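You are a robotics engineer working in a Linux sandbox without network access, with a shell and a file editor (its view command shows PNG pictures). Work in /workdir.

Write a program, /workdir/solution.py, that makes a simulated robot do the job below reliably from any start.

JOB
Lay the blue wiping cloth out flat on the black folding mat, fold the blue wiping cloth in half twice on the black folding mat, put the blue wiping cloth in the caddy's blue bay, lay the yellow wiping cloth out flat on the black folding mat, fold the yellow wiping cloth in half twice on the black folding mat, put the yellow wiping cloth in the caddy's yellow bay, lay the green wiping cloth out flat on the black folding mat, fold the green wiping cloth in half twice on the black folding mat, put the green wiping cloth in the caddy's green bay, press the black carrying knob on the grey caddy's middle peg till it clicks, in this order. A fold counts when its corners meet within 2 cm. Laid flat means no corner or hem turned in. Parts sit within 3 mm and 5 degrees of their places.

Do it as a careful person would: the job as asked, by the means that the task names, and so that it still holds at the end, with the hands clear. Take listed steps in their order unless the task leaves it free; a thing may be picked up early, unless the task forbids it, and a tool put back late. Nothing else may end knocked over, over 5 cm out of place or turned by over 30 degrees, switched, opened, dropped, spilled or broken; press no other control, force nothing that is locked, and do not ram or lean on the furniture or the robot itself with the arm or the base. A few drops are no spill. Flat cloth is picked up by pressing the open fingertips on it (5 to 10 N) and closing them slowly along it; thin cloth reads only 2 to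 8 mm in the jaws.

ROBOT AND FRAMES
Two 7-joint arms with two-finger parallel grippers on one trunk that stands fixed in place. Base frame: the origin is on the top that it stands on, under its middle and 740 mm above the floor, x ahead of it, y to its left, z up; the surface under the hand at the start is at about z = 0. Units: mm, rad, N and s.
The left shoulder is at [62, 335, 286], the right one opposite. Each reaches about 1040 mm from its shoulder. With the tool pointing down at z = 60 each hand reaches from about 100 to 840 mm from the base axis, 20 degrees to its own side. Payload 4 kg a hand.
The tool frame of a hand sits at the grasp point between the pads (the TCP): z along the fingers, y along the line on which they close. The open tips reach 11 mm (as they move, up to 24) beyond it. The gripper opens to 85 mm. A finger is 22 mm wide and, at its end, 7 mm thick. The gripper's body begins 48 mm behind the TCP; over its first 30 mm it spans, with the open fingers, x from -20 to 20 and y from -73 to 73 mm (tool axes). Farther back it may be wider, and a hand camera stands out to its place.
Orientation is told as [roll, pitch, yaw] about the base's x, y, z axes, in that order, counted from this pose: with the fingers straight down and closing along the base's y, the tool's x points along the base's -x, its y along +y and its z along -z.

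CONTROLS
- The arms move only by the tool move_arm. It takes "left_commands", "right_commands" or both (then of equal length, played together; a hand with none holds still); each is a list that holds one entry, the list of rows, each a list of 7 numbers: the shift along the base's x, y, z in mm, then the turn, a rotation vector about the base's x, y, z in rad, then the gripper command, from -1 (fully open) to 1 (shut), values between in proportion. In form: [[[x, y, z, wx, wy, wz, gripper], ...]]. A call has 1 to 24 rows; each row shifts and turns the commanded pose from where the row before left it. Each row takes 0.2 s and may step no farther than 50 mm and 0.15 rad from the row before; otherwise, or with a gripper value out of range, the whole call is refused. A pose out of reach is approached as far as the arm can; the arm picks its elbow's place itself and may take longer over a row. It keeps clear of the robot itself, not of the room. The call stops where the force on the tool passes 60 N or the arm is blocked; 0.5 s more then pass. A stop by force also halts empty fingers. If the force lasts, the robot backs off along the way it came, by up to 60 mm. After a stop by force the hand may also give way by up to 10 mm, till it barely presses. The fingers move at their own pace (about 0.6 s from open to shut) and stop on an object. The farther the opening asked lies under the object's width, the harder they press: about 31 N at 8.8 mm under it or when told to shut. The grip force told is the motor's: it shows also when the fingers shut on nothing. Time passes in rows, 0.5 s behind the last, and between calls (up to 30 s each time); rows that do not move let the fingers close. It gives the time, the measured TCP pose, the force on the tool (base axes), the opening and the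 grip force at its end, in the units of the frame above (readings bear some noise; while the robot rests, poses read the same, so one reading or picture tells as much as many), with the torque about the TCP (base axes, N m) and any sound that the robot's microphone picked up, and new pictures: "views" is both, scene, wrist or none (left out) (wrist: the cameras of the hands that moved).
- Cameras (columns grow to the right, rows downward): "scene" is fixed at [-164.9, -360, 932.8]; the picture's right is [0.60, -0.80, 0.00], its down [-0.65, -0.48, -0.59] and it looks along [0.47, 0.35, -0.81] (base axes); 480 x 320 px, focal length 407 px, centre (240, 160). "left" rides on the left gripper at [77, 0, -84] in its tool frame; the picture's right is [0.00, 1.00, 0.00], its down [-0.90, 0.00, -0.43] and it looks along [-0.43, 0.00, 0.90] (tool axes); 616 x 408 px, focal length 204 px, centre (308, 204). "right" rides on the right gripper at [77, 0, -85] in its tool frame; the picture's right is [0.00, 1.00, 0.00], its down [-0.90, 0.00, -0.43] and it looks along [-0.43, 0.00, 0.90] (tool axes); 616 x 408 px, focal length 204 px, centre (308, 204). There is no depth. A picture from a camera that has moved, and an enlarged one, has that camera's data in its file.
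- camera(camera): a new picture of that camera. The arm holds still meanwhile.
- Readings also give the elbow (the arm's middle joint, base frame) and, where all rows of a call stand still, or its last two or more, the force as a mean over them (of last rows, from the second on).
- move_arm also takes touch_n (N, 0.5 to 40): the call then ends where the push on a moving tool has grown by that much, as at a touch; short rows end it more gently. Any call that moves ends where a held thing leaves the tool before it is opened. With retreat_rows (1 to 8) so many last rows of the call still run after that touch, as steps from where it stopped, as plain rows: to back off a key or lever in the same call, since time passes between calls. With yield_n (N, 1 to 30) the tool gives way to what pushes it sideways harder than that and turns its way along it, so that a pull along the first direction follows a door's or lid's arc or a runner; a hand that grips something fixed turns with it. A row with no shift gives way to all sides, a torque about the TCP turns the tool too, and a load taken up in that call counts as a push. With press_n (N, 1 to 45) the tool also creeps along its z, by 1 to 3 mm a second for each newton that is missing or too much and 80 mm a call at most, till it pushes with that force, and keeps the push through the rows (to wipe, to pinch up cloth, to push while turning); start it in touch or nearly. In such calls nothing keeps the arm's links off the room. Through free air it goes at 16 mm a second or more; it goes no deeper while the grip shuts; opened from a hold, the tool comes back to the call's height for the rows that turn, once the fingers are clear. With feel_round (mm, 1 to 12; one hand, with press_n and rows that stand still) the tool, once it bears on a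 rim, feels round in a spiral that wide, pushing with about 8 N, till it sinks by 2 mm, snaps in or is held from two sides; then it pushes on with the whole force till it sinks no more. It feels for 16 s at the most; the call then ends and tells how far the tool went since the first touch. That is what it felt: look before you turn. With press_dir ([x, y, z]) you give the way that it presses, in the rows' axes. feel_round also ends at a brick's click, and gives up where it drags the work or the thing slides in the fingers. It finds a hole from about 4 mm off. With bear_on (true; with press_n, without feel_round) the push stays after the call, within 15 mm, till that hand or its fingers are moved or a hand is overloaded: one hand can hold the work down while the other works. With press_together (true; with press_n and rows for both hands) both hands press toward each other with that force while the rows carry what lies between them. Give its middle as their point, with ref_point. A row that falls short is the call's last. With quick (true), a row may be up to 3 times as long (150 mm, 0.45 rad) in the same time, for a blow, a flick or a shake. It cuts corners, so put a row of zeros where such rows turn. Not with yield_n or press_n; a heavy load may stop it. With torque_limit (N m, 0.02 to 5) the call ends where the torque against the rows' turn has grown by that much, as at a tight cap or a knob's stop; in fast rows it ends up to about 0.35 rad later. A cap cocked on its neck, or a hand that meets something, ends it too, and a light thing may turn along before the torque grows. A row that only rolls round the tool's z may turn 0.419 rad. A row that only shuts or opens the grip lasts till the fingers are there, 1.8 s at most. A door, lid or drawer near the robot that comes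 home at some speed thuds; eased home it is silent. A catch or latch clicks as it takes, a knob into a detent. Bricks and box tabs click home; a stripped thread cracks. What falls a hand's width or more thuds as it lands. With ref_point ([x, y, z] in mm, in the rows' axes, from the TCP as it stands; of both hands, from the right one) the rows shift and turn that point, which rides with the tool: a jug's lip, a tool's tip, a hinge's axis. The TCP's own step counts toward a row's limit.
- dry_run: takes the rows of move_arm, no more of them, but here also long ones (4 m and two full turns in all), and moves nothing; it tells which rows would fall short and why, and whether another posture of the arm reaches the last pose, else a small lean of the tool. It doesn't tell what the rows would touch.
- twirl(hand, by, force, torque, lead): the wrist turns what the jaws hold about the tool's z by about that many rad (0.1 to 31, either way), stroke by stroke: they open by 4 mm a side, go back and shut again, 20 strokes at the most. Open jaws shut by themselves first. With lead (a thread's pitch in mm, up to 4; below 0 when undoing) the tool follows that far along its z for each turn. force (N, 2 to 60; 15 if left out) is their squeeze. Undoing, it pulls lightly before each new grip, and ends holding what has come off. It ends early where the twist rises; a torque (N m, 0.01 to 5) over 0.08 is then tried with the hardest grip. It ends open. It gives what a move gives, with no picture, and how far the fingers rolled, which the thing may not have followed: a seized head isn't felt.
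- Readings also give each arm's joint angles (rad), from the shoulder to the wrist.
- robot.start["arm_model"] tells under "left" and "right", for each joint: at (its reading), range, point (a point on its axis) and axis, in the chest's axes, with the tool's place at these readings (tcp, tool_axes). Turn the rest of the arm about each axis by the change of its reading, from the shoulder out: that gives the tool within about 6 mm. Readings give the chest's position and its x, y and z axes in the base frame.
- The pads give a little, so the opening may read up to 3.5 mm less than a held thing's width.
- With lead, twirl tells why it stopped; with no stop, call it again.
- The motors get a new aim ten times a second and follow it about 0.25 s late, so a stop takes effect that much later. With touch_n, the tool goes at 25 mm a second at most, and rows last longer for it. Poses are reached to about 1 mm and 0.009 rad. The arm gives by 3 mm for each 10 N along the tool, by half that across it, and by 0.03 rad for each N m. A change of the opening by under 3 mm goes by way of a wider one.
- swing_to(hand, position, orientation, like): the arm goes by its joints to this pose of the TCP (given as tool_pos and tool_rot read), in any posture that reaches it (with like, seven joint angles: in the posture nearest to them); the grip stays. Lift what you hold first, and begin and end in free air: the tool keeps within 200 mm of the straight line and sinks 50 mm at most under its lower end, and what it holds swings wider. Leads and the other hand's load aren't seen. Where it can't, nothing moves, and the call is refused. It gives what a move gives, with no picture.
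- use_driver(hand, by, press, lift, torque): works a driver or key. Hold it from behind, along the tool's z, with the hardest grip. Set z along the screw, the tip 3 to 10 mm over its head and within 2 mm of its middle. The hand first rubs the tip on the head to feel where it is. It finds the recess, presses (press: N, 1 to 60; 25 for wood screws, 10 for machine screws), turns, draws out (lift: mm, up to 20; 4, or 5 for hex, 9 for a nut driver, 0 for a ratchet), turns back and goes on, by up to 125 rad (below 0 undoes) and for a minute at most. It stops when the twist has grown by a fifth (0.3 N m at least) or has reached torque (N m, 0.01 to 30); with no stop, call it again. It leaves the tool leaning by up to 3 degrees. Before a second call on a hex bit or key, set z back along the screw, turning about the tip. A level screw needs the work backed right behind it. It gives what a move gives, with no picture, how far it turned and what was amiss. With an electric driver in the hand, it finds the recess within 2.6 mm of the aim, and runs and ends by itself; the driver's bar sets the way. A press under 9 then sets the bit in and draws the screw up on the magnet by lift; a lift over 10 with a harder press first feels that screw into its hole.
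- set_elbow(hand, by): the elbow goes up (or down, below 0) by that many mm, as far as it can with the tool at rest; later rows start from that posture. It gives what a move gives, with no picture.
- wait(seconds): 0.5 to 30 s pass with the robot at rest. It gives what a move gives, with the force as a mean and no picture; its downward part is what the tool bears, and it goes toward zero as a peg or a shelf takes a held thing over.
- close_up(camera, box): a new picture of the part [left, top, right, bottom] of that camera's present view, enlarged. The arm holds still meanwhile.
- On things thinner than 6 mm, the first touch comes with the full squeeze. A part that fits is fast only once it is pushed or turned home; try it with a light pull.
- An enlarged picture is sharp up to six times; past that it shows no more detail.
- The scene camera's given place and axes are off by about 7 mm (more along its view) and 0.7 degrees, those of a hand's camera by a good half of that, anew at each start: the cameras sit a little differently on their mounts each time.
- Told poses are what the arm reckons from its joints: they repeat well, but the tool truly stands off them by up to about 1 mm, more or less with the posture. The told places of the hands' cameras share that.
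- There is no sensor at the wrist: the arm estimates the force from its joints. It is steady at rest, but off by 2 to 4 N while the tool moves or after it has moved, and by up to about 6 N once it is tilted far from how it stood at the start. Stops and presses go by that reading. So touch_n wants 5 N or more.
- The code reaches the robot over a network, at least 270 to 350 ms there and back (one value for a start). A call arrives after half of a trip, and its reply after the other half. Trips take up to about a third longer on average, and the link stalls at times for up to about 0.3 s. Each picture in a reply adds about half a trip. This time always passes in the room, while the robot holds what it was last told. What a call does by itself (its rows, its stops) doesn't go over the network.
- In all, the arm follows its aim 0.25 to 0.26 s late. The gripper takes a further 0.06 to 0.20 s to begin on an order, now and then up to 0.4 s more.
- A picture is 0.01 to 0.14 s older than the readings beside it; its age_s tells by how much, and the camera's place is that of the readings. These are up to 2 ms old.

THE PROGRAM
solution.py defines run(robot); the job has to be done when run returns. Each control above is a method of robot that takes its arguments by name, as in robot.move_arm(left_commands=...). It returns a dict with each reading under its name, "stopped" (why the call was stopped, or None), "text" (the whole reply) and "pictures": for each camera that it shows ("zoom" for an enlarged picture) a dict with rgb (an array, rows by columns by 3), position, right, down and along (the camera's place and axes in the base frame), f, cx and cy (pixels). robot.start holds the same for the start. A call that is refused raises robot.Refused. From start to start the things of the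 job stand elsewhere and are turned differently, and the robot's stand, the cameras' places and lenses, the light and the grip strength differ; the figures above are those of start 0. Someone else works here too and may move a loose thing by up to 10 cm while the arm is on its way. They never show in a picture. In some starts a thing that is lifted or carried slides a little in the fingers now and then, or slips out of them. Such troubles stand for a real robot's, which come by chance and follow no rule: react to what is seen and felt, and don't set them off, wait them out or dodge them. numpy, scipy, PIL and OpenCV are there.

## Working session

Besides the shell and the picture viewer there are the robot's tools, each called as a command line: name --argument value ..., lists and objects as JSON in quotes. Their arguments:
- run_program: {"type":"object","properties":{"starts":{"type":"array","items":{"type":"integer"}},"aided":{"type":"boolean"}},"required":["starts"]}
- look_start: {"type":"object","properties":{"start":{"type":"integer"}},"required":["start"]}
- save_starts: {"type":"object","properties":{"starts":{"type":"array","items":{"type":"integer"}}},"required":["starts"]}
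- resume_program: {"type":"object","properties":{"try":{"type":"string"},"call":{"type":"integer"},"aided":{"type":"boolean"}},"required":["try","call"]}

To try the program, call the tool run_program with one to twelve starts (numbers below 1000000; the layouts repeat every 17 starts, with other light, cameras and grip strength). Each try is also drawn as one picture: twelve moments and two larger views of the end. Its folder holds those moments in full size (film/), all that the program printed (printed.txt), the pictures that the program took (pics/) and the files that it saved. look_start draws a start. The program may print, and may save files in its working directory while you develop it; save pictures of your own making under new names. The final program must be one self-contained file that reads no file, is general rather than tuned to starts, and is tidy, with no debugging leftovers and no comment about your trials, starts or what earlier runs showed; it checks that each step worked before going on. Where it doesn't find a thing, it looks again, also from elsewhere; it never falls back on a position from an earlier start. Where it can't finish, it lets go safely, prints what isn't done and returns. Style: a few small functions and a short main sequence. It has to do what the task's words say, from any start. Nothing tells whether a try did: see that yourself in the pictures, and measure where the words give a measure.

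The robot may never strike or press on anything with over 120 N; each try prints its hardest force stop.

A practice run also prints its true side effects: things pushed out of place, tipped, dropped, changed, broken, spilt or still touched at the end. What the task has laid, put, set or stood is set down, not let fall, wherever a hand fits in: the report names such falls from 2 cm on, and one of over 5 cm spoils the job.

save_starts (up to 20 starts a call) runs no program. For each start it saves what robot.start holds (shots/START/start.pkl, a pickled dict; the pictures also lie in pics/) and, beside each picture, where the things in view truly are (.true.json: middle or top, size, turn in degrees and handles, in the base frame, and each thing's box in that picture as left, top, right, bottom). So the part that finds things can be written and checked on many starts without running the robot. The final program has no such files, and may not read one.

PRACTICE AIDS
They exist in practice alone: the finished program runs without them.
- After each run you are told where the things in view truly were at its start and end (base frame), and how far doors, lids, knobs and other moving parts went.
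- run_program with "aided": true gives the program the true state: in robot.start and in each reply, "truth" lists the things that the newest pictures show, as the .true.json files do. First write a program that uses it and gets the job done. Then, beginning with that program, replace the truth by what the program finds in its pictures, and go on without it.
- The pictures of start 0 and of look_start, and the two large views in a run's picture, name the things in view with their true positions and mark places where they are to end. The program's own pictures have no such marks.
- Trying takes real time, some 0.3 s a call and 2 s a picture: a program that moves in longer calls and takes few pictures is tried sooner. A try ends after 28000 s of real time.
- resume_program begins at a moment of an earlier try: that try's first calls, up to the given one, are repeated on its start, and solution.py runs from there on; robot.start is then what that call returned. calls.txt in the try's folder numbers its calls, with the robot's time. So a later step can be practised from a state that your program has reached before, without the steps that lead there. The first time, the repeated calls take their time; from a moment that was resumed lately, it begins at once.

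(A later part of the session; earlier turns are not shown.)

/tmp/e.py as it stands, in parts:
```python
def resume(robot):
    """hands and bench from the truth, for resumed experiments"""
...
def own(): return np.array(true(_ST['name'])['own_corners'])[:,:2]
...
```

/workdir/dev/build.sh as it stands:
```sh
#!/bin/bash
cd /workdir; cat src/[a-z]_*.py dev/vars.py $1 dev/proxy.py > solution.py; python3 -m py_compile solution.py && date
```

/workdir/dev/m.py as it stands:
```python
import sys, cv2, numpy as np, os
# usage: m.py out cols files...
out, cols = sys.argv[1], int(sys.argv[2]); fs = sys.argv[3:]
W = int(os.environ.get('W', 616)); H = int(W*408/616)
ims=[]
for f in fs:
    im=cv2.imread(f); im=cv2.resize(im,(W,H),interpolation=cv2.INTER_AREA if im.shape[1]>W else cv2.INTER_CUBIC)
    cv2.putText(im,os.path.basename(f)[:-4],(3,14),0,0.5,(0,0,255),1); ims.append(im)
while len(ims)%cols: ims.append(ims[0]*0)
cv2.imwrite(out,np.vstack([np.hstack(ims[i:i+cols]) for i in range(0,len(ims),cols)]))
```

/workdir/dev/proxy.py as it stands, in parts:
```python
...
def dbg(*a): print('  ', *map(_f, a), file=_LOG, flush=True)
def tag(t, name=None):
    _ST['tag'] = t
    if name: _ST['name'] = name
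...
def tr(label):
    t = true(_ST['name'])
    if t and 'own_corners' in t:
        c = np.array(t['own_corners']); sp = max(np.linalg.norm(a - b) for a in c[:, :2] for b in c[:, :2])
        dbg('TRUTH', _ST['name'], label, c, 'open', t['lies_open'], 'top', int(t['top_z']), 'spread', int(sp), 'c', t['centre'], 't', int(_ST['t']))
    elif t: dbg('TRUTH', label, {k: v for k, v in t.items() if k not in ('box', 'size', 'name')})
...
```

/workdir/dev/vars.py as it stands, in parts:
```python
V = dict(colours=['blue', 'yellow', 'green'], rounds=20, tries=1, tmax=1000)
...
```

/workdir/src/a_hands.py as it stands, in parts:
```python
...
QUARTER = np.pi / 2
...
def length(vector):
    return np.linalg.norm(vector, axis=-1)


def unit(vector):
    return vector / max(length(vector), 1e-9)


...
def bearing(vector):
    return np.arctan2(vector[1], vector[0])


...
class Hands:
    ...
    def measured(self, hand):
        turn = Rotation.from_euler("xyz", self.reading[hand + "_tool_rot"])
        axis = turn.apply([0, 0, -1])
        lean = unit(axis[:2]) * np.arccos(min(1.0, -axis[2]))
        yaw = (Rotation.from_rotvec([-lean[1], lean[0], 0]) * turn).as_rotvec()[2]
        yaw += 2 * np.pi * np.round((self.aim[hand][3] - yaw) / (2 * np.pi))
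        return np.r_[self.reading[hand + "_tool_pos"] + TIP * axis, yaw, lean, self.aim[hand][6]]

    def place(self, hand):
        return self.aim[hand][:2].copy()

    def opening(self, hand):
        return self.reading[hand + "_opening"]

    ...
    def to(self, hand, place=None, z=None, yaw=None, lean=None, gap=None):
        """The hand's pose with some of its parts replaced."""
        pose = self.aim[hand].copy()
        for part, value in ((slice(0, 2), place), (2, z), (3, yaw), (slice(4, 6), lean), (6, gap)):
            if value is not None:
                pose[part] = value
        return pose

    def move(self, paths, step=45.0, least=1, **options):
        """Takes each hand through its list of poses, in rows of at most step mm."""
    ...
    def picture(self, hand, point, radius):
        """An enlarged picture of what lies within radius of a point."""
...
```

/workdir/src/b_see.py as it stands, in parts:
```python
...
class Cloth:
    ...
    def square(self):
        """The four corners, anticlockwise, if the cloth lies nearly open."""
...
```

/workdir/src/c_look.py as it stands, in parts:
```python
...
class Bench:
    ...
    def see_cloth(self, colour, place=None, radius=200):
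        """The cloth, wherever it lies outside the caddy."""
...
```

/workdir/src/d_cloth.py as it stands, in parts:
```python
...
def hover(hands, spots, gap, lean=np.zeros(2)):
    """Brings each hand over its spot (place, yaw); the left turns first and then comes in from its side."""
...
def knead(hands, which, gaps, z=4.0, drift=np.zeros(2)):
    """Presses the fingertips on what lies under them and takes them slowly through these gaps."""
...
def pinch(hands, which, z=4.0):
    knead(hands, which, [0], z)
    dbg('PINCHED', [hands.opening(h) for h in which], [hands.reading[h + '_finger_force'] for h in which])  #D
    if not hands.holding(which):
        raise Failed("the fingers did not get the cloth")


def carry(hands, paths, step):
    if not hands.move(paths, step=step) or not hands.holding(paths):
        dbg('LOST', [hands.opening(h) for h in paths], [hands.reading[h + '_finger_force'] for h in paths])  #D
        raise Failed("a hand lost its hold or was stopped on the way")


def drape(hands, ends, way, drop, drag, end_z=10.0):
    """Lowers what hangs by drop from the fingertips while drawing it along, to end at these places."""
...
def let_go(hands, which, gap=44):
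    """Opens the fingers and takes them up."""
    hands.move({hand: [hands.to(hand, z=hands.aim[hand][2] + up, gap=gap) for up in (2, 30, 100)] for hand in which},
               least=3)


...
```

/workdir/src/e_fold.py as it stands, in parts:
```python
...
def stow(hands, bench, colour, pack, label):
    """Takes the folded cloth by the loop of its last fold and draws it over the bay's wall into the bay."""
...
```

```bash
cd /workdir && cat dev/t8.py dev/proxy.py dev/vars.py dev/skip.py dev/res.py dev/x.sh; python3 dev/t8.py 050
```

```text
import pickle,glob,re,sys,numpy as np
for d in sorted(glob.glob(f'runs/{sys.argv[1]}*')):
    R={n:r for n,t,r in pickle.load(open(d+'/log.pkl','rb'))}; k=0
    for l in open(d+'/log.txt'):
        if l[0]=='#': n=int(l.split()[0][1:])
        if 'TRUTH' in l: col=l.split()[1]
        if 'ACT fold' in l: k=1
        elif k and 'PINCHED' in l:
            k+=1
            if k==3:
                k=0; T=[next(t for t in R[m]['truth'] if t['name'].startswith(col)) for m in (n-1,n)]
                a,b=(np.array(t['own_corners']) for t in T); o=np.lexsort((a[:,2],a[:,0]>a[:,0].mean()))
                p=np.array(R[n-1]['right_tool_pos']); q=R[n]['right_tool_pos']
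                print(d[-7:],n,'dx',(b-a)[o,0],'z',a[o,2],'off',np.round(p[0]-a[:,0].mean()),'in',np.round(p[1]+3.5-a[o,1]),'z',p[2],q[2],'o',R[n+1]['right_opening'],'top',T[1]['top_z'],'F',np.round(R[n]['right_contact_force'][2]))


# ---- dev logging
import pickle as _pk, time as _tm, re as _re, traceback as _tb
_LOG = open('log.txt', 'w'); _REC = []; _ST = dict(n=0, tag='', name='blue', truth={}, t=0)
def _f(v):
    if isinstance(v, (np.ndarray, list, tuple)) and len(v) and not isinstance(v[0], (str, dict)):
        try: return str(np.round(np.asarray(v, float), 2 if np.abs(v).max() < 8 else 0).tolist()).replace('.0,', ',').replace('.0]', ']').replace(' ', '')
        except Exception: return str(v)
    return f'{v:.2f}' if isinstance(v, (float, np.floating)) else str(v)
def dbg(*a): print('  ', *map(_f, a), file=_LOG, flush=True)
def tag(t, name=None):
    _ST['tag'] = t
    if name: _ST['name'] = name
def true(name):
    return next((t for n, t in _ST['truth'].items() if n.startswith(name)), None)
def tr(label):
    t = true(_ST['name'])
    if t and 'own_corners' in t:
        c = np.array(t['own_corners']); sp = max(np.linalg.norm(a - b) for a in c[:, :2] for b in c[:, :2])
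        dbg('TRUTH', _ST['name'], label, c, 'open', t['lies_open'], 'top', int(t['top_z']), 'spread', int(sp), 'c', t['centre'], 't', int(_ST['t']))
    elif t: dbg('TRUTH', label, {k: v for k, v in t.items() if k not in ('box', 'size', 'name')})
class _Proxy:
    def __init__(s, robot):
        s.r = robot; s.start = robot.start; s.Refused = robot.Refused; s.t0 = _tm.time()
        _ST['truth'].update({t['name']: t for t in robot.start.get('truth') or []})
    def __getattr__(s, name):
        def call(**kw):
            _ST['n'] += 1; n = _ST['n']
            try: r = getattr(s.r, name)(**kw)
            except s.r.Refused as e:
                print(f'#{n} {name} REFUSED', str(e)[:300], file=_LOG, flush=True); raise
            _ST['truth'].update({t['name']: t for t in r.get('truth') or []}); _ST['t'] = r.get('t', _ST['t'])
            r2 = dict(r); r2['pictures'] = {}
            for c, pic in (r.get('pictures') or {}).items():
                cv2.imwrite(f"c{n:03d}_{_ST['tag']}.jpg", pic['rgb'][:, :, ::-1], [1, 95]); r2['pictures'][c] = {k: v for k, v in pic.items() if k != 'rgb'}
            _REC.append((n, _ST['tag'], r2))
            hs = [h for h in ('left', 'right') if h + '_commands' in kw or kw.get('hand') == h]
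            line = f"#{n} [{_tm.time() - s.t0:.0f}] t={_ST['t']} {name[:5]} {_ST['tag']} " + ' '.join(
                f"{h[0]}={_f(r[h + '_tool_pos'])} y{r[h + '_tool_rot'][2]:.1f} F{_f([int(x) for x in r[h + '_contact_force']])} o={r[h + '_opening']}/{r[h + '_finger_force']} e{_f(r[h + '_elbow'][:2])}" for h in hs)
            print(line, file=_LOG)
            for l in r['text'].split('\n'):
                if l.strip() and not _re.match(r'(left|right)_|t:|chest|taken|.*joints allow|.*has an f|stops so far|hardest press|.*changed by as much', l): print('   TEXT', l[:260], file=_LOG)
            _LOG.flush()
            return r
        return call
_run = run
def run(robot):
    global _RNG
    _RNG = np.random.default_rng(int(abs(sum(robot.start['left_tool_pos']) * 10 + sum(robot.start['right_tool_pos']) * 1000)))
    try: _run(_Proxy(robot))
    except TimeoutError: pass
    except Exception:
        dbg('EXC', _tb.format_exc()); print(_tb.format_exc()[-400:])
    finally: _pk.dump(_REC, open('log.pkl', 'wb'))

V = dict(colours=['blue', 'yellow', 'green'], rounds=20, tries=1, tmax=1000)
def _pick(*a): return a[_RNG.integers(len(a))]
def vary_lay():
    if _ST['t'] > V['tmax']: raise TimeoutError
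    V['tip'] = 11; V['endz'] = _pick(10, 18); V['shake'] = _pick(0, 1); V['low'] = 60; V['lat'] = 4
def vary_fold():
    V['drag'] = 25; V['half'] = 46; V['bite'] = 14; V['z3'] = 10; V['gap'] = _pick(60, 72, 84)
V['tmax']=900
def dump(hands,bench,colour):
    for _ in range(3):
        try:
            cl=bench.see_cloth(colour); hover(hands,{'left':(cl.centre,QUARTER)},70); pinch(hands,['left'])
            bay=bench.caddy+bench.bays[colour]*[1,1]
            carry(hands,{'left':[hands.to('left',z=230),hands.to('left',bay,230),hands.to('left',bay,50)]},45); let_go(hands,['left']); return
        except Failed: set_down(hands)
def put_away(hands,bench,colour,chance):
    try:
        c=lay_flat(hands,bench,colour,chance); vary_fold(); pack=fold_twice(hands,bench,colour,c)
        park(hands,'right'); label=bench.see_bay(colour, around(bench.caddy - 20 * Y, 70))
        label=stow(hands,bench,colour,pack,label)
    except Failed as e:
        dbg('FAILED',e); set_down(hands); return dump(hands,bench,colour)
    try: check_stowed(hands,colour,label)
    except Failed as e: dbg('FAILED',e)

def resume(robot):
    """hands and bench from the truth, for resumed experiments"""
    g=Hands(robot)
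    for h in HANDS:
        r=g.reading; g.aim[h][3]=bearing(g.place(h)-SHOULDER[h][:2])+SIGN[h]*(np.pi-r[h+'_joint angles'][6]); g.aim[h][6]=0 if r[h+'_finger_force']>3 else r[h+'_opening']; g.aim[h]=g.measured(h)
    robot.camera(camera='scene')
    b=Bench.__new__(Bench); b.hands=g; m=np.array(true('black fold')['top'][:2])
    b.mat=Box(m+np.array([[166,150],[-166,150],[-166,-150],[166,-150.]])); b.work=m+np.clip([360,-85]-m,-12,[25,10]); b.caddy=np.array([m[0],248.])
    b.bays=dict(blue=np.array([-82.5,-82.5]),yellow=np.array([-82.5,82.5]),green=np.array([82.5,-82.5]))
    for h,e in V.get('cal',{}).items(): g.camera_error[h]=np.array(e,float)
    vary_lay(); vary_fold()
    return g,b
def closeup(g,p,t,h='right',rad=50):
    g.travel(h,np.array(p[:2],float)+heading(g.aim[h][3])*25,75,g.aim[h][3],85); tag(t); g.picture(h,np.r_[p[:2],5],rad); tag('')
def own(): return np.array(true(_ST['name'])['own_corners'])[:,:2]
#!/bin/bash
cd /workdir; cat dev/res.py dev/$1.py > /tmp/e.py; dev/build.sh /tmp/e.py
_start0 101 dx [ 30.  30. -33. -34.] z [3. 8. 3. 3.] off -2.0 in [ 4. 10.  8. 14.] z 20.9 28.7 o 3.2 top 36.0 F 5.0
_start0 198 dx [ 22.  31. -29. -20.] z [3. 5. 3. 3.] off -3.0 in [12. 17. 10.  4.] z 23.9 28.8 o 3.2 top 30.0 F 6.0
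_start1 85 dx [ 28.  32. -28. -27.] z [3. 3. 3. 5.] off -0.0 in [14. 17.  8. 10.] z 20.6 29.0 o 3.2 top 35.0 F 7.0
_start1 154 dx [ 33.  42. -31. -31.] z [5. 6. 3. 5.] off -1.0 in [15. 14.  5.  7.] z 16.9 28.7 o 3.2 top 37.0 F 7.0
start10 359 dx [ 26.  25. -20. -21.] z [13. 14.  3.  6.] off -4.0 in [17. 12.  7. 10.] z 24.3 28.9 o 10.8 top 28.0 F 8.0
start11 110 dx [ 41.  37. -30. -33.] z [3. 3. 4. 5.] off 0.0 in [16.  8. 10. 14.] z 16.5 28.6 o 3.2 top 35.0 F 7.0
start11 206 dx [ 31.  37. -42. -35.] z [3. 7. 3. 3.] off -0.0 in [ 3. 12.  9.  4.] z 16.5 28.5 o 3.6 top 37.0 F 6.0
start12 97 dx [ 32.  36. -32. -33.] z [3. 3. 7. 7.] off -5.0 in [ 8. 10.  8. 10.] z 20.8 28.6 o 2.8 top 32.0 F 6.0
start12 182 dx [ 33.  37. -27. -31.] z [7. 8. 3. 4.] off -4.0 in [ 7. 13.  9. 11.] z 16.9 29.0 o 2.8 top 35.0 F 8.0
start12 272 dx [ 30.  31. -33. -28.] z [ 5.  6.  3. 11.] off -4.0 in [10. 11.  8. -4.] z 21.4 28.2 o 2.8 top 37.0 F 7.0
start13 102 dx [ 30.  28. -29. -33.] z [3. 6. 6. 6.] off 1.0 in [14.  6.  2.  6.] z 22.0 28.6 o 3.2 top 37.0 F 5.0
start13 181 dx [ 42.  41. -36. -42.] z [4. 4. 8. 9.] off -0.0 in [22. 15.  2.  5.] z 16.9 29.2 o 3.9 top 32.0 F 8.0
start13 279 dx [ 28.  30. -27. -27.] z [ 4. 15. 10. 13.] off -1.0 in [12. 15.  3. 13.] z 20.7 28.8 o 9.9 top 38.0 F 6.0
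start15 136 dx [ 25.  26. -24. -24.] z [3. 5. 3. 3.] off 0.0 in [ 2.  9. 17. 18.] z 24.6 29.3 o 10.8 top 30.0 F 9.0
start15 213 dx [ 35.  39. -34. -32.] z [3. 3. 3. 3.] off -2.0 in [16. 19.  8.  9.] z 16.3 29.0 o 10.8 top 32.0 F 7.0
start15 309 dx [ 28.  30. -23. -25.] z [ 3.  3.  3. 12.] off -2.0 in [12. 13. 10. 16.] z 24.4 29.2 o 11.2 top 24.0 F 10.0
_start2 129 dx [ 26.  27. -15. -20.] z [ 3.  7. 15. 16.] off -4.0 in [10. 12. -6. 11.] z 24.2 28.5 o 10.8 top 29.0 F 6.0
_start3 142 dx [ 38.  39. -31. -32.] z [7. 7. 3. 4.] off -2.0 in [16. 19.  1.  2.] z 16.7 29.0 o 3.2 top 37.0 F 4.0
_start3 206 dx [ 30.  36. -32. -31.] z [3. 4. 3. 6.] off 1.0 in [-11.  -1.  19.  21.] z 16.9 28.4 o 2.8 top 37.0 F 6.0
_start3 323 dx [ 21.  37. -15. -25.] z [ 3. 12.  6. 10.] off 55.0 in [-258. -262. -256. -246.] z 224.5 224.5 o 44.4 top 33.0 F -3.0
_start5 109 dx [ 29.  32. -33. -33.] z [5. 8. 3. 3.] off -4.0 in [16. 18.  3. 10.] z 21.1 28.0 o 2.8 top 34.0 F 6.0
_start5 207 dx [ 34.  33. -28. -32.] z [ 6. 10.  3.  9.] off -4.0 in [13. 14.  8. 13.] z 21.6 28.1 o 2.8 top 37.0 F 7.0
_start5 324 dx [ 26.  27. -28. -28.] z [ 7. 10. 11. 14.] off -5.0 in [ 9. 13. 11. 15.] z 20.7 27.8 o 10.0 top 33.0 F 8.0
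_start7 84 dx [ 34.  40. -35. -36.] z [ 3.  4.  3. 10.] off 0.0 in [ 6. 11. 13. 12.] z 16.6 29.1 o 3.2 top 36.0 F 7.0
_start7 177 dx [ 32.  33. -35. -34.] z [11. 13.  4.  6.] off 1.0 in [12. 16.  6.  7.] z 20.4 28.7 o 2.9 top 36.0 F 5.0
_start9 95 dx [ 17.  42. -29. -37.] z [3. 3. 3. 5.] off -1.0 in [-0.  9.  9. 12.] z 16.5 28.1 o 2.8 top 38.0 F 6.0
_start9 184 dx [ 17.  16. -20. -35.] z [ 4.  5.  7. 10.] off -3.0 in [13. 19. -2.  7.] z 24.5 28.5 o 3.8 top 24.0 F 5.0
_start9 266 dx [ 36.  36. -31. -34.] z [ 6.  9.  8. 11.] off -2.0 in [ 9. 13.  6.  9.] z 20.6 28.0 o 3.1 top 35.0 F 5.0
```

```bash
cd /workdir && cat > dev/t10.py <<'E'
import glob,re,sys
for d in sorted(glob.glob(f'runs/{sys.argv[1]}*')):
    k=0; out=''
    for l in open(d+'/log.txt'):
        if l[0]=='#': n=int(l.split()[0][1:])
        if 'ACT fold' in l: k=1; out=d[-7:]+' g'+l.split()[3]
        elif k and 'PINCHED' in l: k+=1
        if k==3:
            if 'TRUTH' in l and ' up ' in l: out+=f' #{n} up '+l.split()[3]
            if 'HELD' in l: out+=' '+l.split()[1]
            if 'TRUTH' in l and ' folded ' in l: print(out,f'#{n}',l.split()[3],'sp',l.split()[9]); k=0
E
python3 dev/t10.py 050; ls runs/050_start12/*fold*
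```

```text
_start0 g72 #102 up [[363,-142,17],[362,-148,26],[347,-146,22],[362,-142,17]] [2.9,3.2] #109 [[323,-146,3],[335,-152,3],[314,-145,10],[316,-144,3]] sp 22
_start0 g60 #199 up [[355,-143,24],[380,-156,28],[373,-144,8],[343,-128,9]] [10,3] #206 [[316,-154,4],[327,-160,4],[304,-152,5],[302,-136,13]] sp 34
_start1 g72 #86 up [[363,-133,3],[366,-146,16],[376,-146,20],[365,-145,18]] [2.4,3.2] #93 [[309,-137,3],[330,-148,4],[336,-149,4],[319,-146,3]] sp 29
_start1 g84 #155 up [[385,-140,14],[384,-143,11],[372,-146,10],[358,-151,28]] [2.7,3.2] #162 [[358,-147,3],[356,-149,3],[331,-155,4],[344,-155,7]] sp 28
start10 g60 #360 up [[336,-145,27],[361,-138,14],[358,-137,6],[336,-125,14]] [8,11] #367 [[313,-147,8],[310,-139,3],[299,-135,6],[298,-123,19]] sp 28
start11 g84 #111 up [[384,-147,13],[348,-141,18],[361,-129,12],[391,-136,3]] [2.4,3.2] #118 [[352,-163,3],[321,-146,6],[323,-143,3],[342,-141,3]] sp 35
start11 g84 #207 up [[330,-130,14],[365,-148,29],[360,-148,13],[358,-123,13]] [3.2,3.6] #214 [[312,-139,6],[363,-162,4],[324,-156,3],[314,-135,3]] sp 55
start12 g72 #98 up [[334,-116,3],[370,-146,19],[379,-143,21],[347,-145,46]] [2.8,2.8] #105 [[290,-114,3],[321,-137,3],[332,-142,3],[316,-135,3]] sp 50
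start12 g84 #183 up [[347,-134,13],[373,-143,16],[372,-130,3],[339,-117,3]] [2.8,2.8] #190 [[320,-147,8],[336,-147,4],[312,-140,8],[310,-129,19]] sp 31
start12 g72 #273 up [[403,-109,3],[363,-131,24],[359,-152,20],[360,-149,18]] [3.1,2.8] #280 [[304,-104,3],[341,-157,4],[317,-157,3],[317,-155,3]] sp 64
start13 g72 #103 up [[348,-135,9],[363,-139,17],[375,-144,21],[355,-142,29]] [2.8,3.2] #110 [[310,-136,5],[326,-141,3],[332,-146,3],[322,-140,3]] sp 24
start13 g84 #182 up [[362,-159,19],[418,-153,55],[394,-155,24],[358,-152,14]] [2.3,3.9] #189 [[321,-165,4],[380,-136,3],[340,-174,3],[318,-158,5]] sp 65
start13 g72 #280 up [[341,-139,20],[374,-132,20],[385,-130,6],[384,-143,22]] [3,10] #287 [[315,-146,13],[317,-134,7],[315,-133,3],[332,-144,3]] sp 20
start15 g60 #137 up [[384,-136,13],[379,-129,4],[351,-127,3],[354,-138,24]] [3,11] #144 [[327,-138,5],[322,-114,3],[296,-126,3],[309,-134,6]] sp 33
start15 g84 #214 up [[367,-134,15],[364,-136,6],[351,-130,9],[359,-137,26]] [3,11] #221 [[334,-146,3],[321,-141,3],[315,-145,5],[329,-148,4]] sp 19
start15 g60 #310 up [[348,-129,6],[385,-131,11],[401,-131,16],[343,-140,21]] [6,11] #317 [[298,-132,6],[312,-134,3],[318,-143,3],[305,-134,6]] sp 22
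_start2 g60 #130 up [[332,-141,23],[329,-121,3],[374,-99,3],[338,-129,15]] [3,11] #137 [[285,-144,14],[256,-102,3],[274,-96,3],[296,-133,15]] sp 51
_start3 g84 #143 up [[367,-147,9],[367,-115,12],[374,-126,14],[368,-150,27]] [3.6,3.2] #150 [[329,-165,5],[328,-129,3],[341,-136,3],[343,-163,7]] sp 37
_start3 g84 #207 up [[360,-136,13],[365,-118,3],[318,-110,3],[326,-120,14]] [2.8,2.8] #214 [[316,-136,3],[296,-116,3],[289,-132,3],[302,-136,9]] sp 28
_start5 g72 #110 up [[349,-147,20],[354,-147,19],[379,-159,3],[373,-161,35]] [2.8,2.8] #117 [[327,-150,21],[327,-150,19],[323,-157,3],[351,-160,4]] sp 28
_start5 g72 #208 up [[354,-151,22],[375,-145,25],[359,-135,8],[356,-148,22]] [2.4,2.8] #215 [[324,-144,10],[342,-142,3],[321,-133,11],[325,-143,8]] sp 22
_start5 g72 #325 up [[361,-135,6],[383,-148,26],[390,-150,23],[349,-146,21]] [3,10] #332 [[310,-137,6],[331,-148,3],[331,-150,3],[319,-143,11]] sp 24
_start7 g84 #85 up [[371,-129,3],[379,-129,12],[355,-140,11],[353,-133,6]] [3.2,3.2] #92 [[319,-124,3],[352,-118,3],[320,-144,3],[317,-137,3]] sp 41
_start7 g72 #178 up [[357,-157,20],[381,-160,33],[385,-146,12],[361,-155,21]] [2.9,2.9] #185 [[318,-154,13],[349,-164,8],[318,-154,6],[318,-153,10]] sp 32
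_start9 g84 #96 up [[323,-98,3],[379,-142,19],[380,-150,19],[348,-128,17]] [3.8,2.8] #103 [[304,-108,13],[348,-151,6],[348,-156,3],[323,-130,3]] sp 65
_start9 g60 #185 up [[346,-132,10],[362,-154,30],[367,-137,11],[345,-128,7]] [12,4] #192 [[301,-144,9],[324,-159,3],[303,-148,3],[298,-137,9]] sp 34
_start9 g72 #267 up [[331,-122,3],[373,-140,21],[376,-148,19],[335,-144,22]] [3.1,3.1] #274 [[289,-122,11],[322,-146,3],[324,-153,3],[313,-143,10]] sp 46
runs/050_start12/c090_blue_fold.jpg
runs/050_start12/c105_blue_fold.jpg
runs/050_start12/c175_yellow_fold.jpg
runs/050_start12/c190_yellow_fold.jpg
runs/050_start12/c265_green_fold.jpg
runs/050_start12/c280_green_fold.jpg
```

```bash
cd /workdir && W=400 python3 dev/m.py v/a.png 4 runs/050_start12/*fold*.jpg runs/050_start0/*fold*.jpg runs/050_start15/*fold*.jpg
```

```text
(no output)
```

View /workdir/v/a.png

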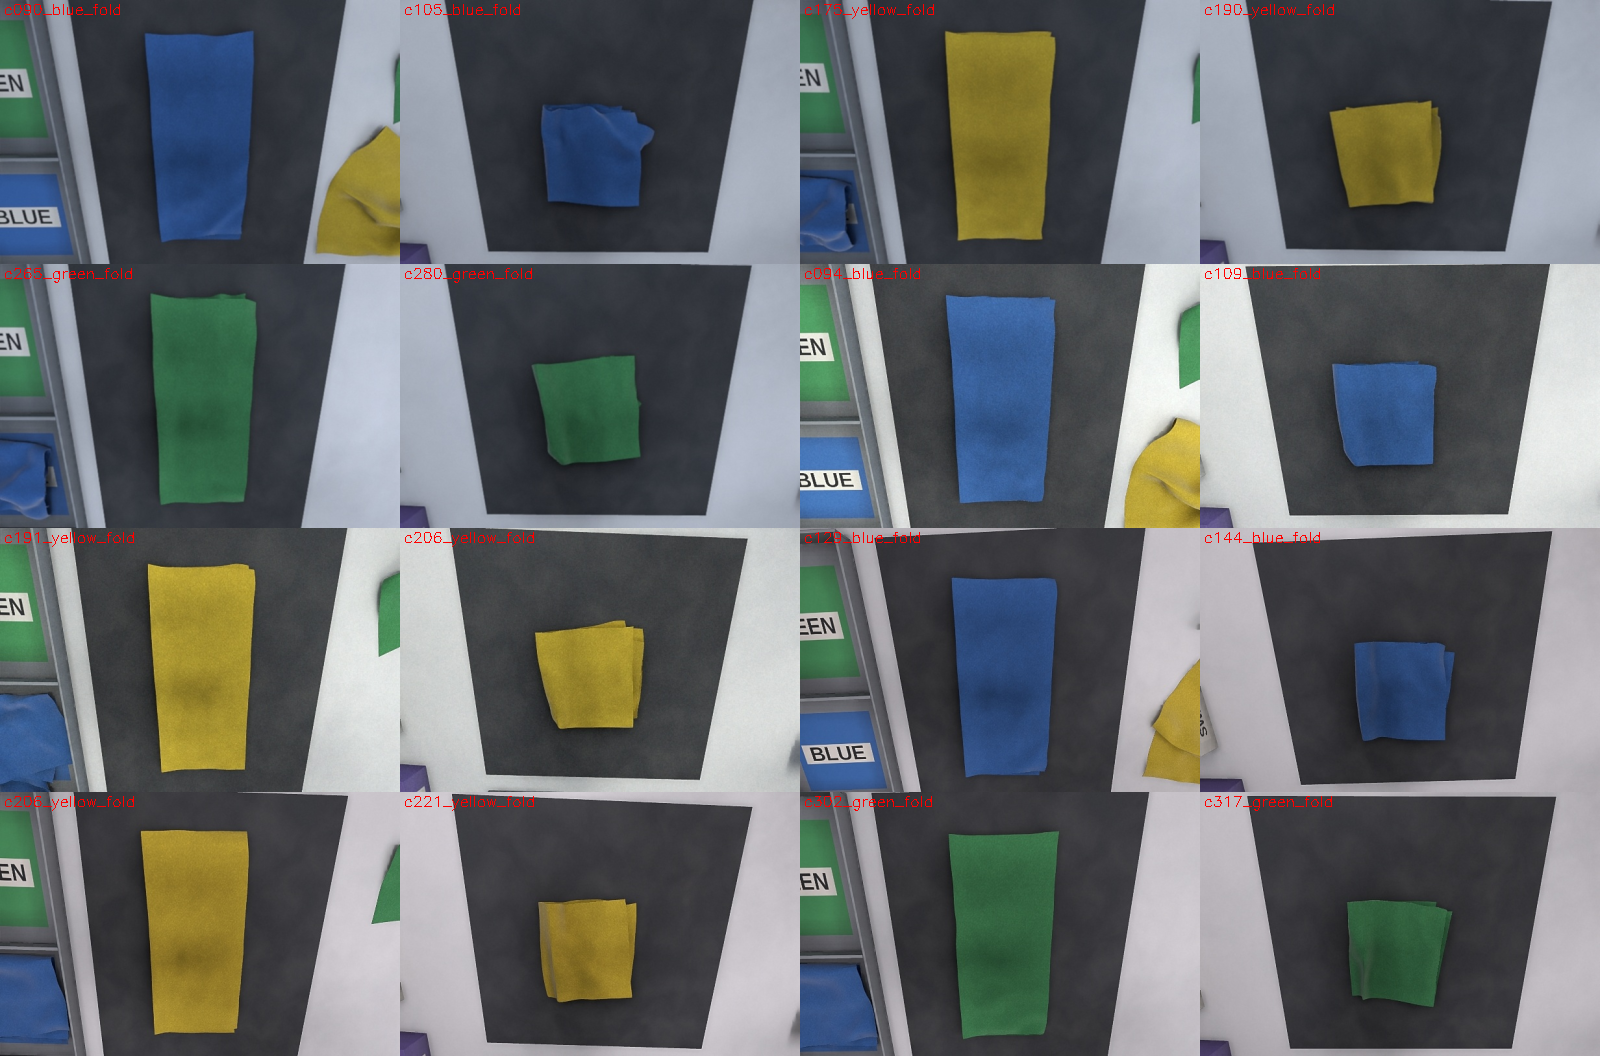

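```bash
cd /workdir
cat > dev/e51.py <<'E'
def run(robot):
    g,b=resume(robot)
    strip=b.see_cloth('blue',radius=160).box; tr('s')
    c=own(); along,side=strip.axes
    mid=c.mean(0)
    dbg(strip.centre,mid,strip.size)
    hover(g,{'right':(mid+16*side,bearing(side))},72)
    def pic(t): tag(t); g.picture('right',g.measured('right')[:3],55); tag('')
    g.move({'right':[g.to('right',z=10)]}); pic('a')
    knead(g,['right'],[30]); pic('b')
    g.move({'right':[g.to('right',gap=x) for x in (23,16,9,0,0,0,0)]},press_n=7); pic('c'); tr('p')
    for z in (30,60,100):
        g.move({'right':[g.to('right',z=z)]},step=10); pic('d'); tr('u'); dbg(g.opening('right'))
E
dev/x.sh e51
```

```text
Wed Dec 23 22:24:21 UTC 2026
```

resume_program --try "050_start1" --call 78 --aided true

```text
start 1: the program ran to its end; ended at 254 s after 19 calls; force stops 0; side effects: wc blue is still touched; picture: runs/051_start1/film.png
truly, at the start (base frame, mm): blue wiping cloth middle [320.0, -89.0, 16.0], its own corners [[371.0, 7.0, 3.0], [373.0, -112.0, 3.0], [341.0, -197.0, 3.0], [272.0, -44.0, 3.0]], 39% lying open; black folding mat top [360.0, -95.0, 2.0], turned -90.0 degrees; caddy's blue bay top [278.0, 165.0, 4.0], turned -90.0 degrees; yellow wiping cloth middle [267.0, -334.0, 15.0], its own corners [[207.0, -348.0, 19.0], [225.0, -423.0, 1.0], [404.0, -295.0, 3.0], [227.0, -215.0, 5.0]], 47% lying open; caddy's yellow bay top [278.0, 330.0, 4.0], turned -90.0 degrees; green wiping cloth middle [524.0, -372.0, 15.0], its own corners [[413.0, -299.0, 1.0], [554.0, -318.0, 1.0], [620.0, -348.0, 1.0], [540.0, -496.0, 4.0]], 41% lying open; caddy's green bay top [443.0, 165.0, 4.0], turned -90.0 degrees; black carrying knob middle [480.0, 316.0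, 29.0], turned -41.0 degrees; hand paste tin middle [670.0, -260.0, 30.0], turned -90.0 degrees; glove box middle [670.0, 140.0, 30.0], turned -93.0 degrees; grey caddy middle [360.0, 248.0, 27.0], turned -90.0 degrees; swab box middle [670.0, -70.0, 23.0], turned -91.0 degrees; hairnet box middle [670.0, -460.0, 35.0], turned -87.0 degrees
truly, at the end (base frame, mm): blue wiping cloth middle [360.0, -96.0, 61.0], its own corners [[355.0, -162.0, 3.0], [376.0, -144.0, 10.0], [388.0, -155.0, 18.0], [367.0, -159.0, 17.0]], 14% lying open; black folding mat top [360.0, -95.0, 2.0], turned -90.0 degrees; caddy's blue bay top [278.0, 165.0, 4.0], turned -90.0 degrees; yellow wiping cloth middle [267.0, -334.0, 15.0], its own corners [[207.0, -348.0, 18.0], [225.0, -423.0, 1.0], [404.0, -295.0, 3.0], [227.0, -215.0, 5.0]], 47% lying open; caddy's yellow bay top [278.0, 330.0, 4.0], turned -90.0 degrees; green wiping cloth middle [524.0, -372.0, 15.0], its own corners [[413.0, -299.0, 1.0], [554.0, -318.0, 1.0], [620.0, -348.0, 1.0], [540.0, -496.0, 4.0]], 41% lying open; caddy's green bay top [443.0, 165.0, 4.0], turned -90.0 degrees; black carrying knob middle [480.0, 316.0, 29.0], turned -41.0 degrees; grey caddy middle [360.0, 248.0, 27.0], turned -90.0 degrees; glove box middle [670.0, 140.0, 30.0], turned -93.0 degrees; swab box middle [670.0, -70.0, 23.0], turned -91.0 degrees; hand paste tin middle [670.0, -260.0, 30.0], turned -90.0 degrees
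```

```bash
cd /workdir; grep -v TEXT runs/051_start1/log.txt | tail -22 | cut -c1-170; W=500 python3 dev/m.py v/a.png 3 runs/051_start1/c*_[abcd].jpg
```

```text
#5 [6] t=235.4 swing  r=[367,-130,174] y1.6 F[0,0,0] o=43.5/0.1 e[190,-294]
#6 [7] t=236.9 move_  r=[366,-130,114] y1.6 F[0,0,0] o=71.6/0.1 e[228,-273]
#7 [8] t=238.1 move_  r=[367,-131,34] y1.6 F[0,1,0] o=71.6/0.1 e[283,-233]
#8 [9] t=238.1 close a 
#9 [10] t=240.2 move_  r=[366,-130,21] y1.6 F[0,0,0] o=71.6/0.0 e[292,-226]
#10 [18] t=243.4 move_  r=[368,-128,27] y1.6 F[-1,0,6] o=29.2/1.1 e[288,-230]
#11 [19] t=243.4 close b 
#12 [28] t=246.7 move_  r=[369,-128,28] y1.6 F[0,0,6] o=2.7/35.9 e[288,-228]
#13 [29] t=246.7 close c 
   TRUTH blue p [[279,-164,3],[453,-159,3],[450,-162,6],[291,-169,3]] open 0.42 top 34 spread 174 c [366,-97,7] t 246
#14 [34] t=248.7 move_  r=[367,-130,50] y1.6 F[0,0,-1] o=2.7/35.4 e[275,-242]
#15 [36] t=248.7 close d 
   TRUTH blue u [[275,-164,3],[446,-158,3],[444,-160,6],[289,-168,3]] open 0.40 top 55 spread 171 c [362,-97,14] t 248
   2.70
#16 [41] t=250.9 move_  r=[369,-128,84] y1.6 F[0,0,-1] o=2.7/35.7 e[250,-256]
#17 [42] t=250.9 close d 
   TRUTH blue u [[304,-164,3],[423,-155,3],[424,-156,3],[319,-167,3]] open 0.32 top 89 spread 120 c [364,-95,32] t 250
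   2.70
#18 [47] t=253.2 move_  r=[368,-128,124] y1.6 F[0,0,-1] o=2.7/35.5 e[221,-273]
#19 [49] t=253.2 close d 
   TRUTH blue u [[355,-162,3],[375,-144,10],[387,-155,18],[367,-159,17]] open 0.14 top 129 spread 32 c [360,-96,61] t 253
   2.70
```

View /workdir/v/a.png

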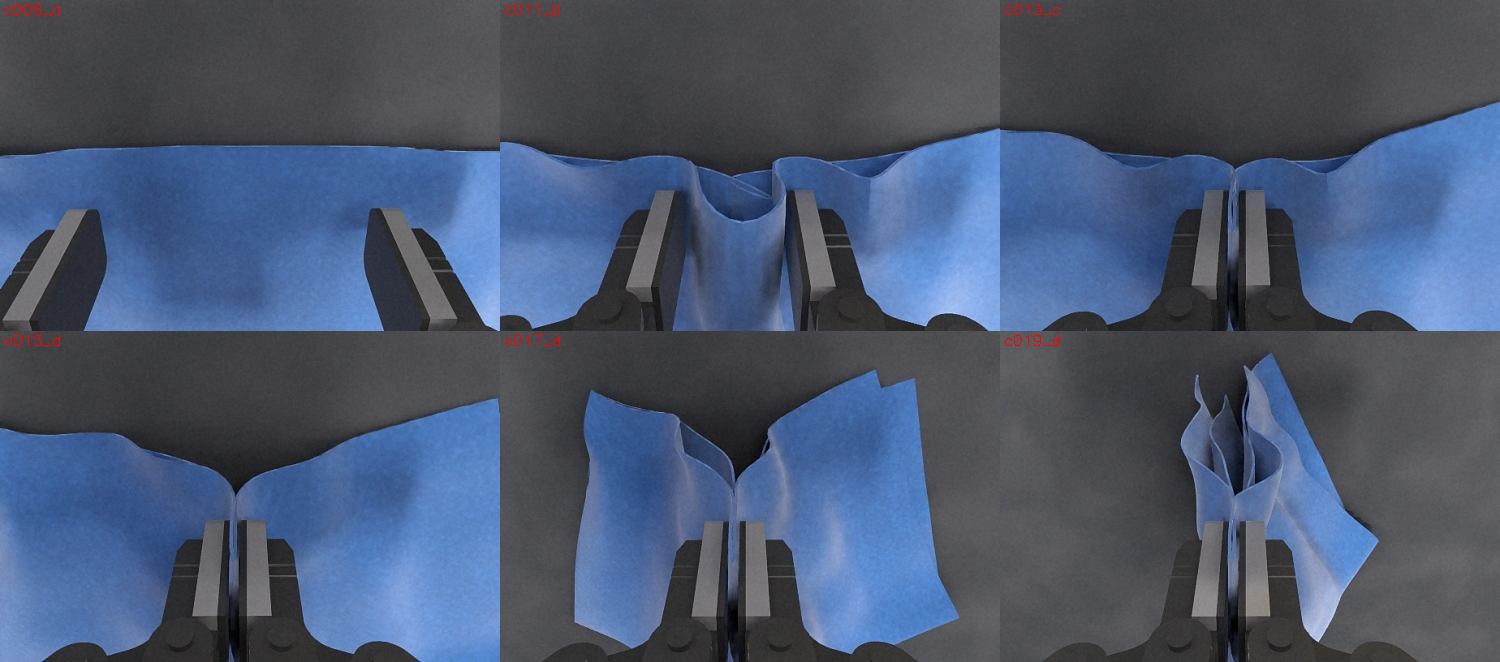

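```bash
cd /workdir
cat >> dev/res.py <<'E'
def scene(g,p,t='z',r=45):
    c=g.robot.camera(camera='scene')['pictures']['scene'] if 'sc' not in V else V['sc']; V['sc']=c
    d=np.array(p,float)-c['position']; u=240+c['f']*(d@c['right'])/(d@c['along']); v=160+c['f']*(d@c['down'])/(d@c['along'])
    tag(t); g.robot.close_up(camera='scene',box=[int(u-r*1.2),int(v-r),int(u+r*1.2),int(v+r)]); tag('')
E
sed -i 's/^    for h,e in V.get/    b.axes=np.eye(2)\n&/' dev/res.py
grep CALIB runs/050_start1/log.txt
cat > dev/e52.py <<'E'
def run(robot):
    g,b=resume(robot)
    c=own(); mid=c.mean(0); M=mid+Y*119
    hover(g,{'right':(M-12*Y,-QUARTER)},44)
    pinch(g,['right']); tr('p')
    for z in (100,190):
        g.move({'right':[g.to('right',M-50*Y,z)]},step=20); scene(g,np.r_[M-50*Y,z/2]); tr('u'); dbg(g.opening('right'))
    drape(g,{'right':M-50*Y-80*X},-X,145,25)
    let_go(g,['right']); tr('laid')
    tag('z'); b.see_cloth('blue',radius=130)
E
dev/x.sh e52
```

```text
   CALIB right [359.5, -95.4, 4.0, -3.1, 2.3]
   CALIB left [359.0, 248.3, -8.4, 1.1, 0.6]
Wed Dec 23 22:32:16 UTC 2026
```

resume_program --try "050_start1" --call 78 --aided true

```text
start 1: the program ran to its end; ended at 257 s after 16 calls; force stops 0; side effects: none; picture: runs/052_start1/film.png
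truly, at the start (base frame, mm): blue wiping cloth middle [320.0, -89.0, 16.0], its own corners [[371.0, 7.0, 3.0], [373.0, -112.0, 3.0], [341.0, -197.0, 3.0], [272.0, -44.0, 3.0]], 39% lying open; black folding mat top [360.0, -95.0, 2.0], turned -90.0 degrees; caddy's blue bay top [278.0, 165.0, 4.0], turned -90.0 degrees; yellow wiping cloth middle [267.0, -334.0, 15.0], its own corners [[207.0, -348.0, 19.0], [225.0, -423.0, 1.0], [404.0, -295.0, 3.0], [227.0, -215.0, 5.0]], 47% lying open; caddy's yellow bay top [278.0, 330.0, 4.0], turned -90.0 degrees; green wiping cloth middle [524.0, -372.0, 15.0], its own corners [[413.0, -299.0, 1.0], [554.0, -318.0, 1.0], [620.0, -348.0, 1.0], [540.0, -496.0, 4.0]], 41% lying open; caddy's green bay top [443.0, 165.0, 4.0], turned -90.0 degrees; black carrying knob middle [480.0, 316.0, 29.0], turned -41.0 degrees; hand paste tin middle [670.0, -260.0, 30.0], turned -90.0 degrees; glove box middle [670.0, 140.0, 30.0], turned -93.0 degrees; grey caddy middle [360.0, 248.0, 27.0], turned -90.0 degrees; swab box middle [670.0, -70.0, 23.0], turned -91.0 degrees; hairnet box middle [670.0, -460.0, 35.0], turned -87.0 degrees
truly, at the end (base frame, mm): blue wiping cloth middle [339.0, -113.0, 8.0], its own corners [[403.0, -159.0, 3.0], [415.0, -156.0, 4.0], [413.0, -158.0, 6.0], [379.0, -165.0, 3.0]], 27% lying open; black folding mat top [360.0, -95.0, 2.0], turned -90.0 degrees; caddy's blue bay top [278.0, 165.0, 4.0], turned -90.0 degrees; yellow wiping cloth middle [267.0, -334.0, 15.0], its own corners [[207.0, -348.0, 18.0], [225.0, -423.0, 1.0], [404.0, -295.0, 3.0], [227.0, -215.0, 5.0]], 47% lying open; caddy's yellow bay top [278.0, 330.0, 4.0], turned -90.0 degrees; green wiping cloth middle [524.0, -372.0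, 15.0], its own corners [[413.0, -299.0, 1.0], [554.0, -318.0, 1.0], [620.0, -348.0, 1.0], [540.0, -496.0, 4.0]], 41% lying open; caddy's green bay top [443.0, 165.0, 4.0], turned -90.0 degrees; black carrying knob middle [480.0, 316.0, 29.0], turned -41.0 degrees; grey caddy middle [360.0, 248.0, 27.0], turned -90.0 degrees; glove box middle [670.0, 140.0, 30.0], turned -93.0 degrees; swab box middle [670.0, -70.0, 23.0], turned -91.0 degrees
```

```bash
cd /workdir && cat > dev/z.sh <<'E'
#!/bin/bash
cd /workdir; d=$(ls -d runs/[0-9]* | tail -1); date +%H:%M; grep -v '^#' $d/log.txt | cut -c1-170; W=${W:-400} python3 dev/m.py v/a.png ${1:-4} $d/c*_z.jpg
E
chmod +x dev/z.sh; dev/z.sh 3
```

```text
22:33
   PINCHED [2.4] [44]
   TRUTH blue p [[248,-133,3],[485,-129,3],[482,-130,5],[249,-134,3]] open 0.46 top 20 spread 237 c [366,-83,4] t 239
   TRUTH blue u [[291,-144,3],[423,-160,3],[420,-163,3],[292,-146,3]] open 0.23 top 111 spread 132 c [366,-114,46] t 241
   2.40
   TRUTH blue u [[344,-153,65],[358,-154,65],[367,-158,72],[343,-155,72]] open 0.10 top 204 spread 24 c [366,-115,135] t 244
   2.40
   TRUTH blue laid [[403,-159,3],[415,-156,4],[413,-158,6],[379,-165,3]] open 0.27 top 28 spread 37 c [339,-113,8] t 255
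```

View /workdir/v/a.png

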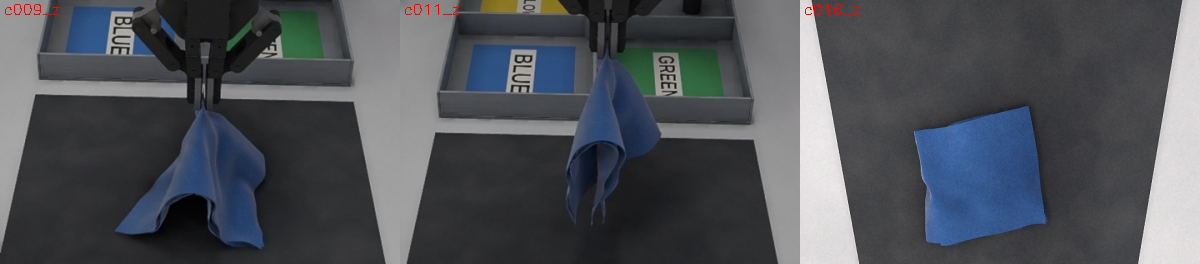

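```bash
cd /workdir
cat > dev/e53.py <<'E'
V['cal']=dict(right=[4,-3.1,2.3],left=[-8.4,1.1,.6])
def glide(g,h,end,way,drop,run=230):
    carry(g,{h:[g.to(h,end-way*run,drop+20)]},25)
    tr('up')
    carry(g,{h:[g.to(h,end-way*run*.45,drop*.6),g.to(h,end-way*15,drop*.2),g.to(h,end,10)]},20)
    let_go(g,[h],30); tr('laid')
def run(robot):
    g,b=resume(robot); h='right'
    c=own(); mid=c.mean(0); M=mid+Y*119
    hover(g,{h:(M-12*Y,-QUARTER)},44)
    pinch(g,[h])
    g.move({h:[g.to(h,M-50*Y,100),g.to(h,M-30*Y,160)]},step=20)
    glide(g,h,np.array([260,-40.]),-X,125)
    for k in range(4):
        tag('z'); cl=b.see_cloth('blue',radius=130); tag('')
        box=cl.box; dbg(box.size,box.angle,box.filled)
        C=own().mean(0); M=cl.ring[length(cl.ring-C).argmax()]
        if k==0: scene(g,np.r_[cl.centre,0],r=30)
        if k<2:
            al,sd=box.axes; spot=M+10*al-14*sd; yaw=box.angle-QUARTER
        else:
            d=unit(C-M); spot=M+16*d; yaw=bearing(d)-QUARTER
        hover(g,{h:(spot,yaw)},44)
        pinch(g,[h],8)
        g.move({h:[g.to(h,spot+(C-spot)*.2,80),g.to(h,spot+(C-spot)*.6,190,-QUARTER)]},step=20)
        scene(g,np.r_[g.place(h),110])
        glide(g,h,np.array([260,-40. if k<2 else -90]),-X,125 if k<2 else 155)
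    tag('z'); cl=b.see_cloth('blue',radius=130); box=cl.box; dbg(box.size,box.angle,box.filled)
E
dev/x.sh e53
```

```text
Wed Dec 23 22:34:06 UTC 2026
```

resume_program --try "050_start1" --call 78 --aided true

```text
start 1: the program ran to its end; ended at 344 s after 54 calls; force stops 0; side effects: none; picture: runs/053_start1/film.png
truly, at the start (base frame, mm): blue wiping cloth middle [320.0, -89.0, 16.0], its own corners [[371.0, 7.0, 3.0], [373.0, -112.0, 3.0], [341.0, -197.0, 3.0], [272.0, -44.0, 3.0]], 39% lying open; black folding mat top [360.0, -95.0, 2.0], turned -90.0 degrees; caddy's blue bay top [278.0, 165.0, 4.0], turned -90.0 degrees; yellow wiping cloth middle [267.0, -334.0, 15.0], its own corners [[207.0, -348.0, 19.0], [225.0, -423.0, 1.0], [404.0, -295.0, 3.0], [227.0, -215.0, 5.0]], 47% lying open; caddy's yellow bay top [278.0, 330.0, 4.0], turned -90.0 degrees; green wiping cloth middle [524.0, -372.0, 15.0], its own corners [[413.0, -299.0, 1.0], [554.0, -318.0, 1.0], [620.0, -348.0, 1.0], [540.0, -496.0, 4.0]], 41% lying open; caddy's green bay top [443.0, 165.0, 4.0], turned -90.0 degrees; black carrying knob middle [480.0, 316.0, 29.0], turned -41.0 degrees; hand paste tin middle [670.0, -260.0, 30.0], turned -90.0 degrees; glove box middle [670.0, 140.0, 30.0], turned -93.0 degrees; grey caddy middle [360.0, 248.0, 27.0], turned -90.0 degrees; swab box middle [670.0, -70.0, 23.0], turned -91.0 degrees; hairnet box middle [670.0, -460.0, 35.0], turned -87.0 degrees
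truly, at the end (base frame, mm): blue wiping cloth middle [315.0, -107.0, 8.0], its own corners [[396.0, -117.0, 3.0], [398.0, -113.0, 6.0], [390.0, -122.0, 11.0], [383.0, -121.0, 3.0]], 26% lying open; black folding mat top [360.0, -95.0, 2.0], turned -90.0 degrees; caddy's blue bay top [278.0, 165.0, 4.0], turned -90.0 degrees; yellow wiping cloth middle [267.0, -334.0, 15.0], its own corners [[207.0, -348.0, 18.0], [225.0, -423.0, 1.0], [404.0, -295.0, 3.0], [227.0, -215.0, 5.0]], 47% lying open; caddy's yellow bay top [278.0, 330.0, 4.0], turned -90.0 degrees; green wiping cloth middle [524.0, -372.0, 15.0], its own corners [[413.0, -299.0, 1.0], [554.0, -318.0, 1.0], [620.0, -348.0, 1.0], [540.0, -496.0, 4.0]], 41% lying open; caddy's green bay top [443.0, 165.0, 4.0], turned -90.0 degrees; black carrying knob middle [480.0, 316.0, 29.0], turned -41.0 degrees; grey caddy middle [360.0, 248.0, 27.0], turned -90.0 degrees; glove box middle [670.0, 140.0, 30.0], turned -93.0 degrees; swab box middle [670.0, -70.0, 23.0], turned -91.0 degrees
```

```bash
cd /workdir && dev/z.sh 4
```

```text
22:39
   PINCHED [2.4] [44]
   TRUTH blue up [[480,-120,20],[493,-120,20],[502,-124,28],[478,-117,25]] open 0.10 top 159 spread 25 c [493,-79,89] t 244
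   TRUTH blue laid [[389,-86,3],[391,-98,3],[387,-104,3],[377,-89,3]] open 0.25 top 25 spread 18 c [315,-69,8] t 251
   [132,127] 0.35 0.90
   PINCHED [3.6] [12]
   TRUTH blue up [[487,-85,3],[512,-76,5],[526,-82,15],[472,-84,13]] open 0.11 top 159 spread 54 c [488,-62,80] t 267
   TRUTH blue laid [[391,-102,3],[398,-91,3],[393,-94,4],[382,-86,3]] open 0.26 top 21 spread 18 c [318,-68,8] t 274
   [130,125] 0.39 0.94
   PINCHED [2.7] [43]
   TRUTH blue up [[459,-87,14],[479,-86,14],[491,-88,45],[450,-81,23]] open 0.14 top 160 spread 41 c [486,-68,95] t 289
   TRUTH blue laid [[373,-95,3],[372,-111,3],[361,-120,3],[357,-77,3]] open 0.24 top 29 spread 43 c [301,-68,10] t 297
   [133,119] 0.16 0.91
   PINCHED [2.7] [11]
   TRUTH blue up [[486,-128,27],[494,-127,27],[495,-135,36],[478,-132,41]] open 0.10 top 190 spread 17 c [485,-113,109] t 312
   TRUTH blue laid [[399,-111,3],[400,-106,5],[395,-121,6],[385,-118,3]] open 0.26 top 24 spread 19 c [319,-110,8] t 320
   [137,124] 0.66 0.90
   PINCHED [4.4] [6.3]
   TRUTH blue up [[506,-133,34],[514,-130,35],[513,-139,45],[499,-132,45]] open 0.10 top 194 spread 15 c [493,-112,113] t 335
   TRUTH blue laid [[396,-117,3],[398,-113,6],[390,-122,11],[383,-121,3]] open 0.26 top 26 spread 17 c [315,-107,8] t 341
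   [136,124] 0.63 0.93
```

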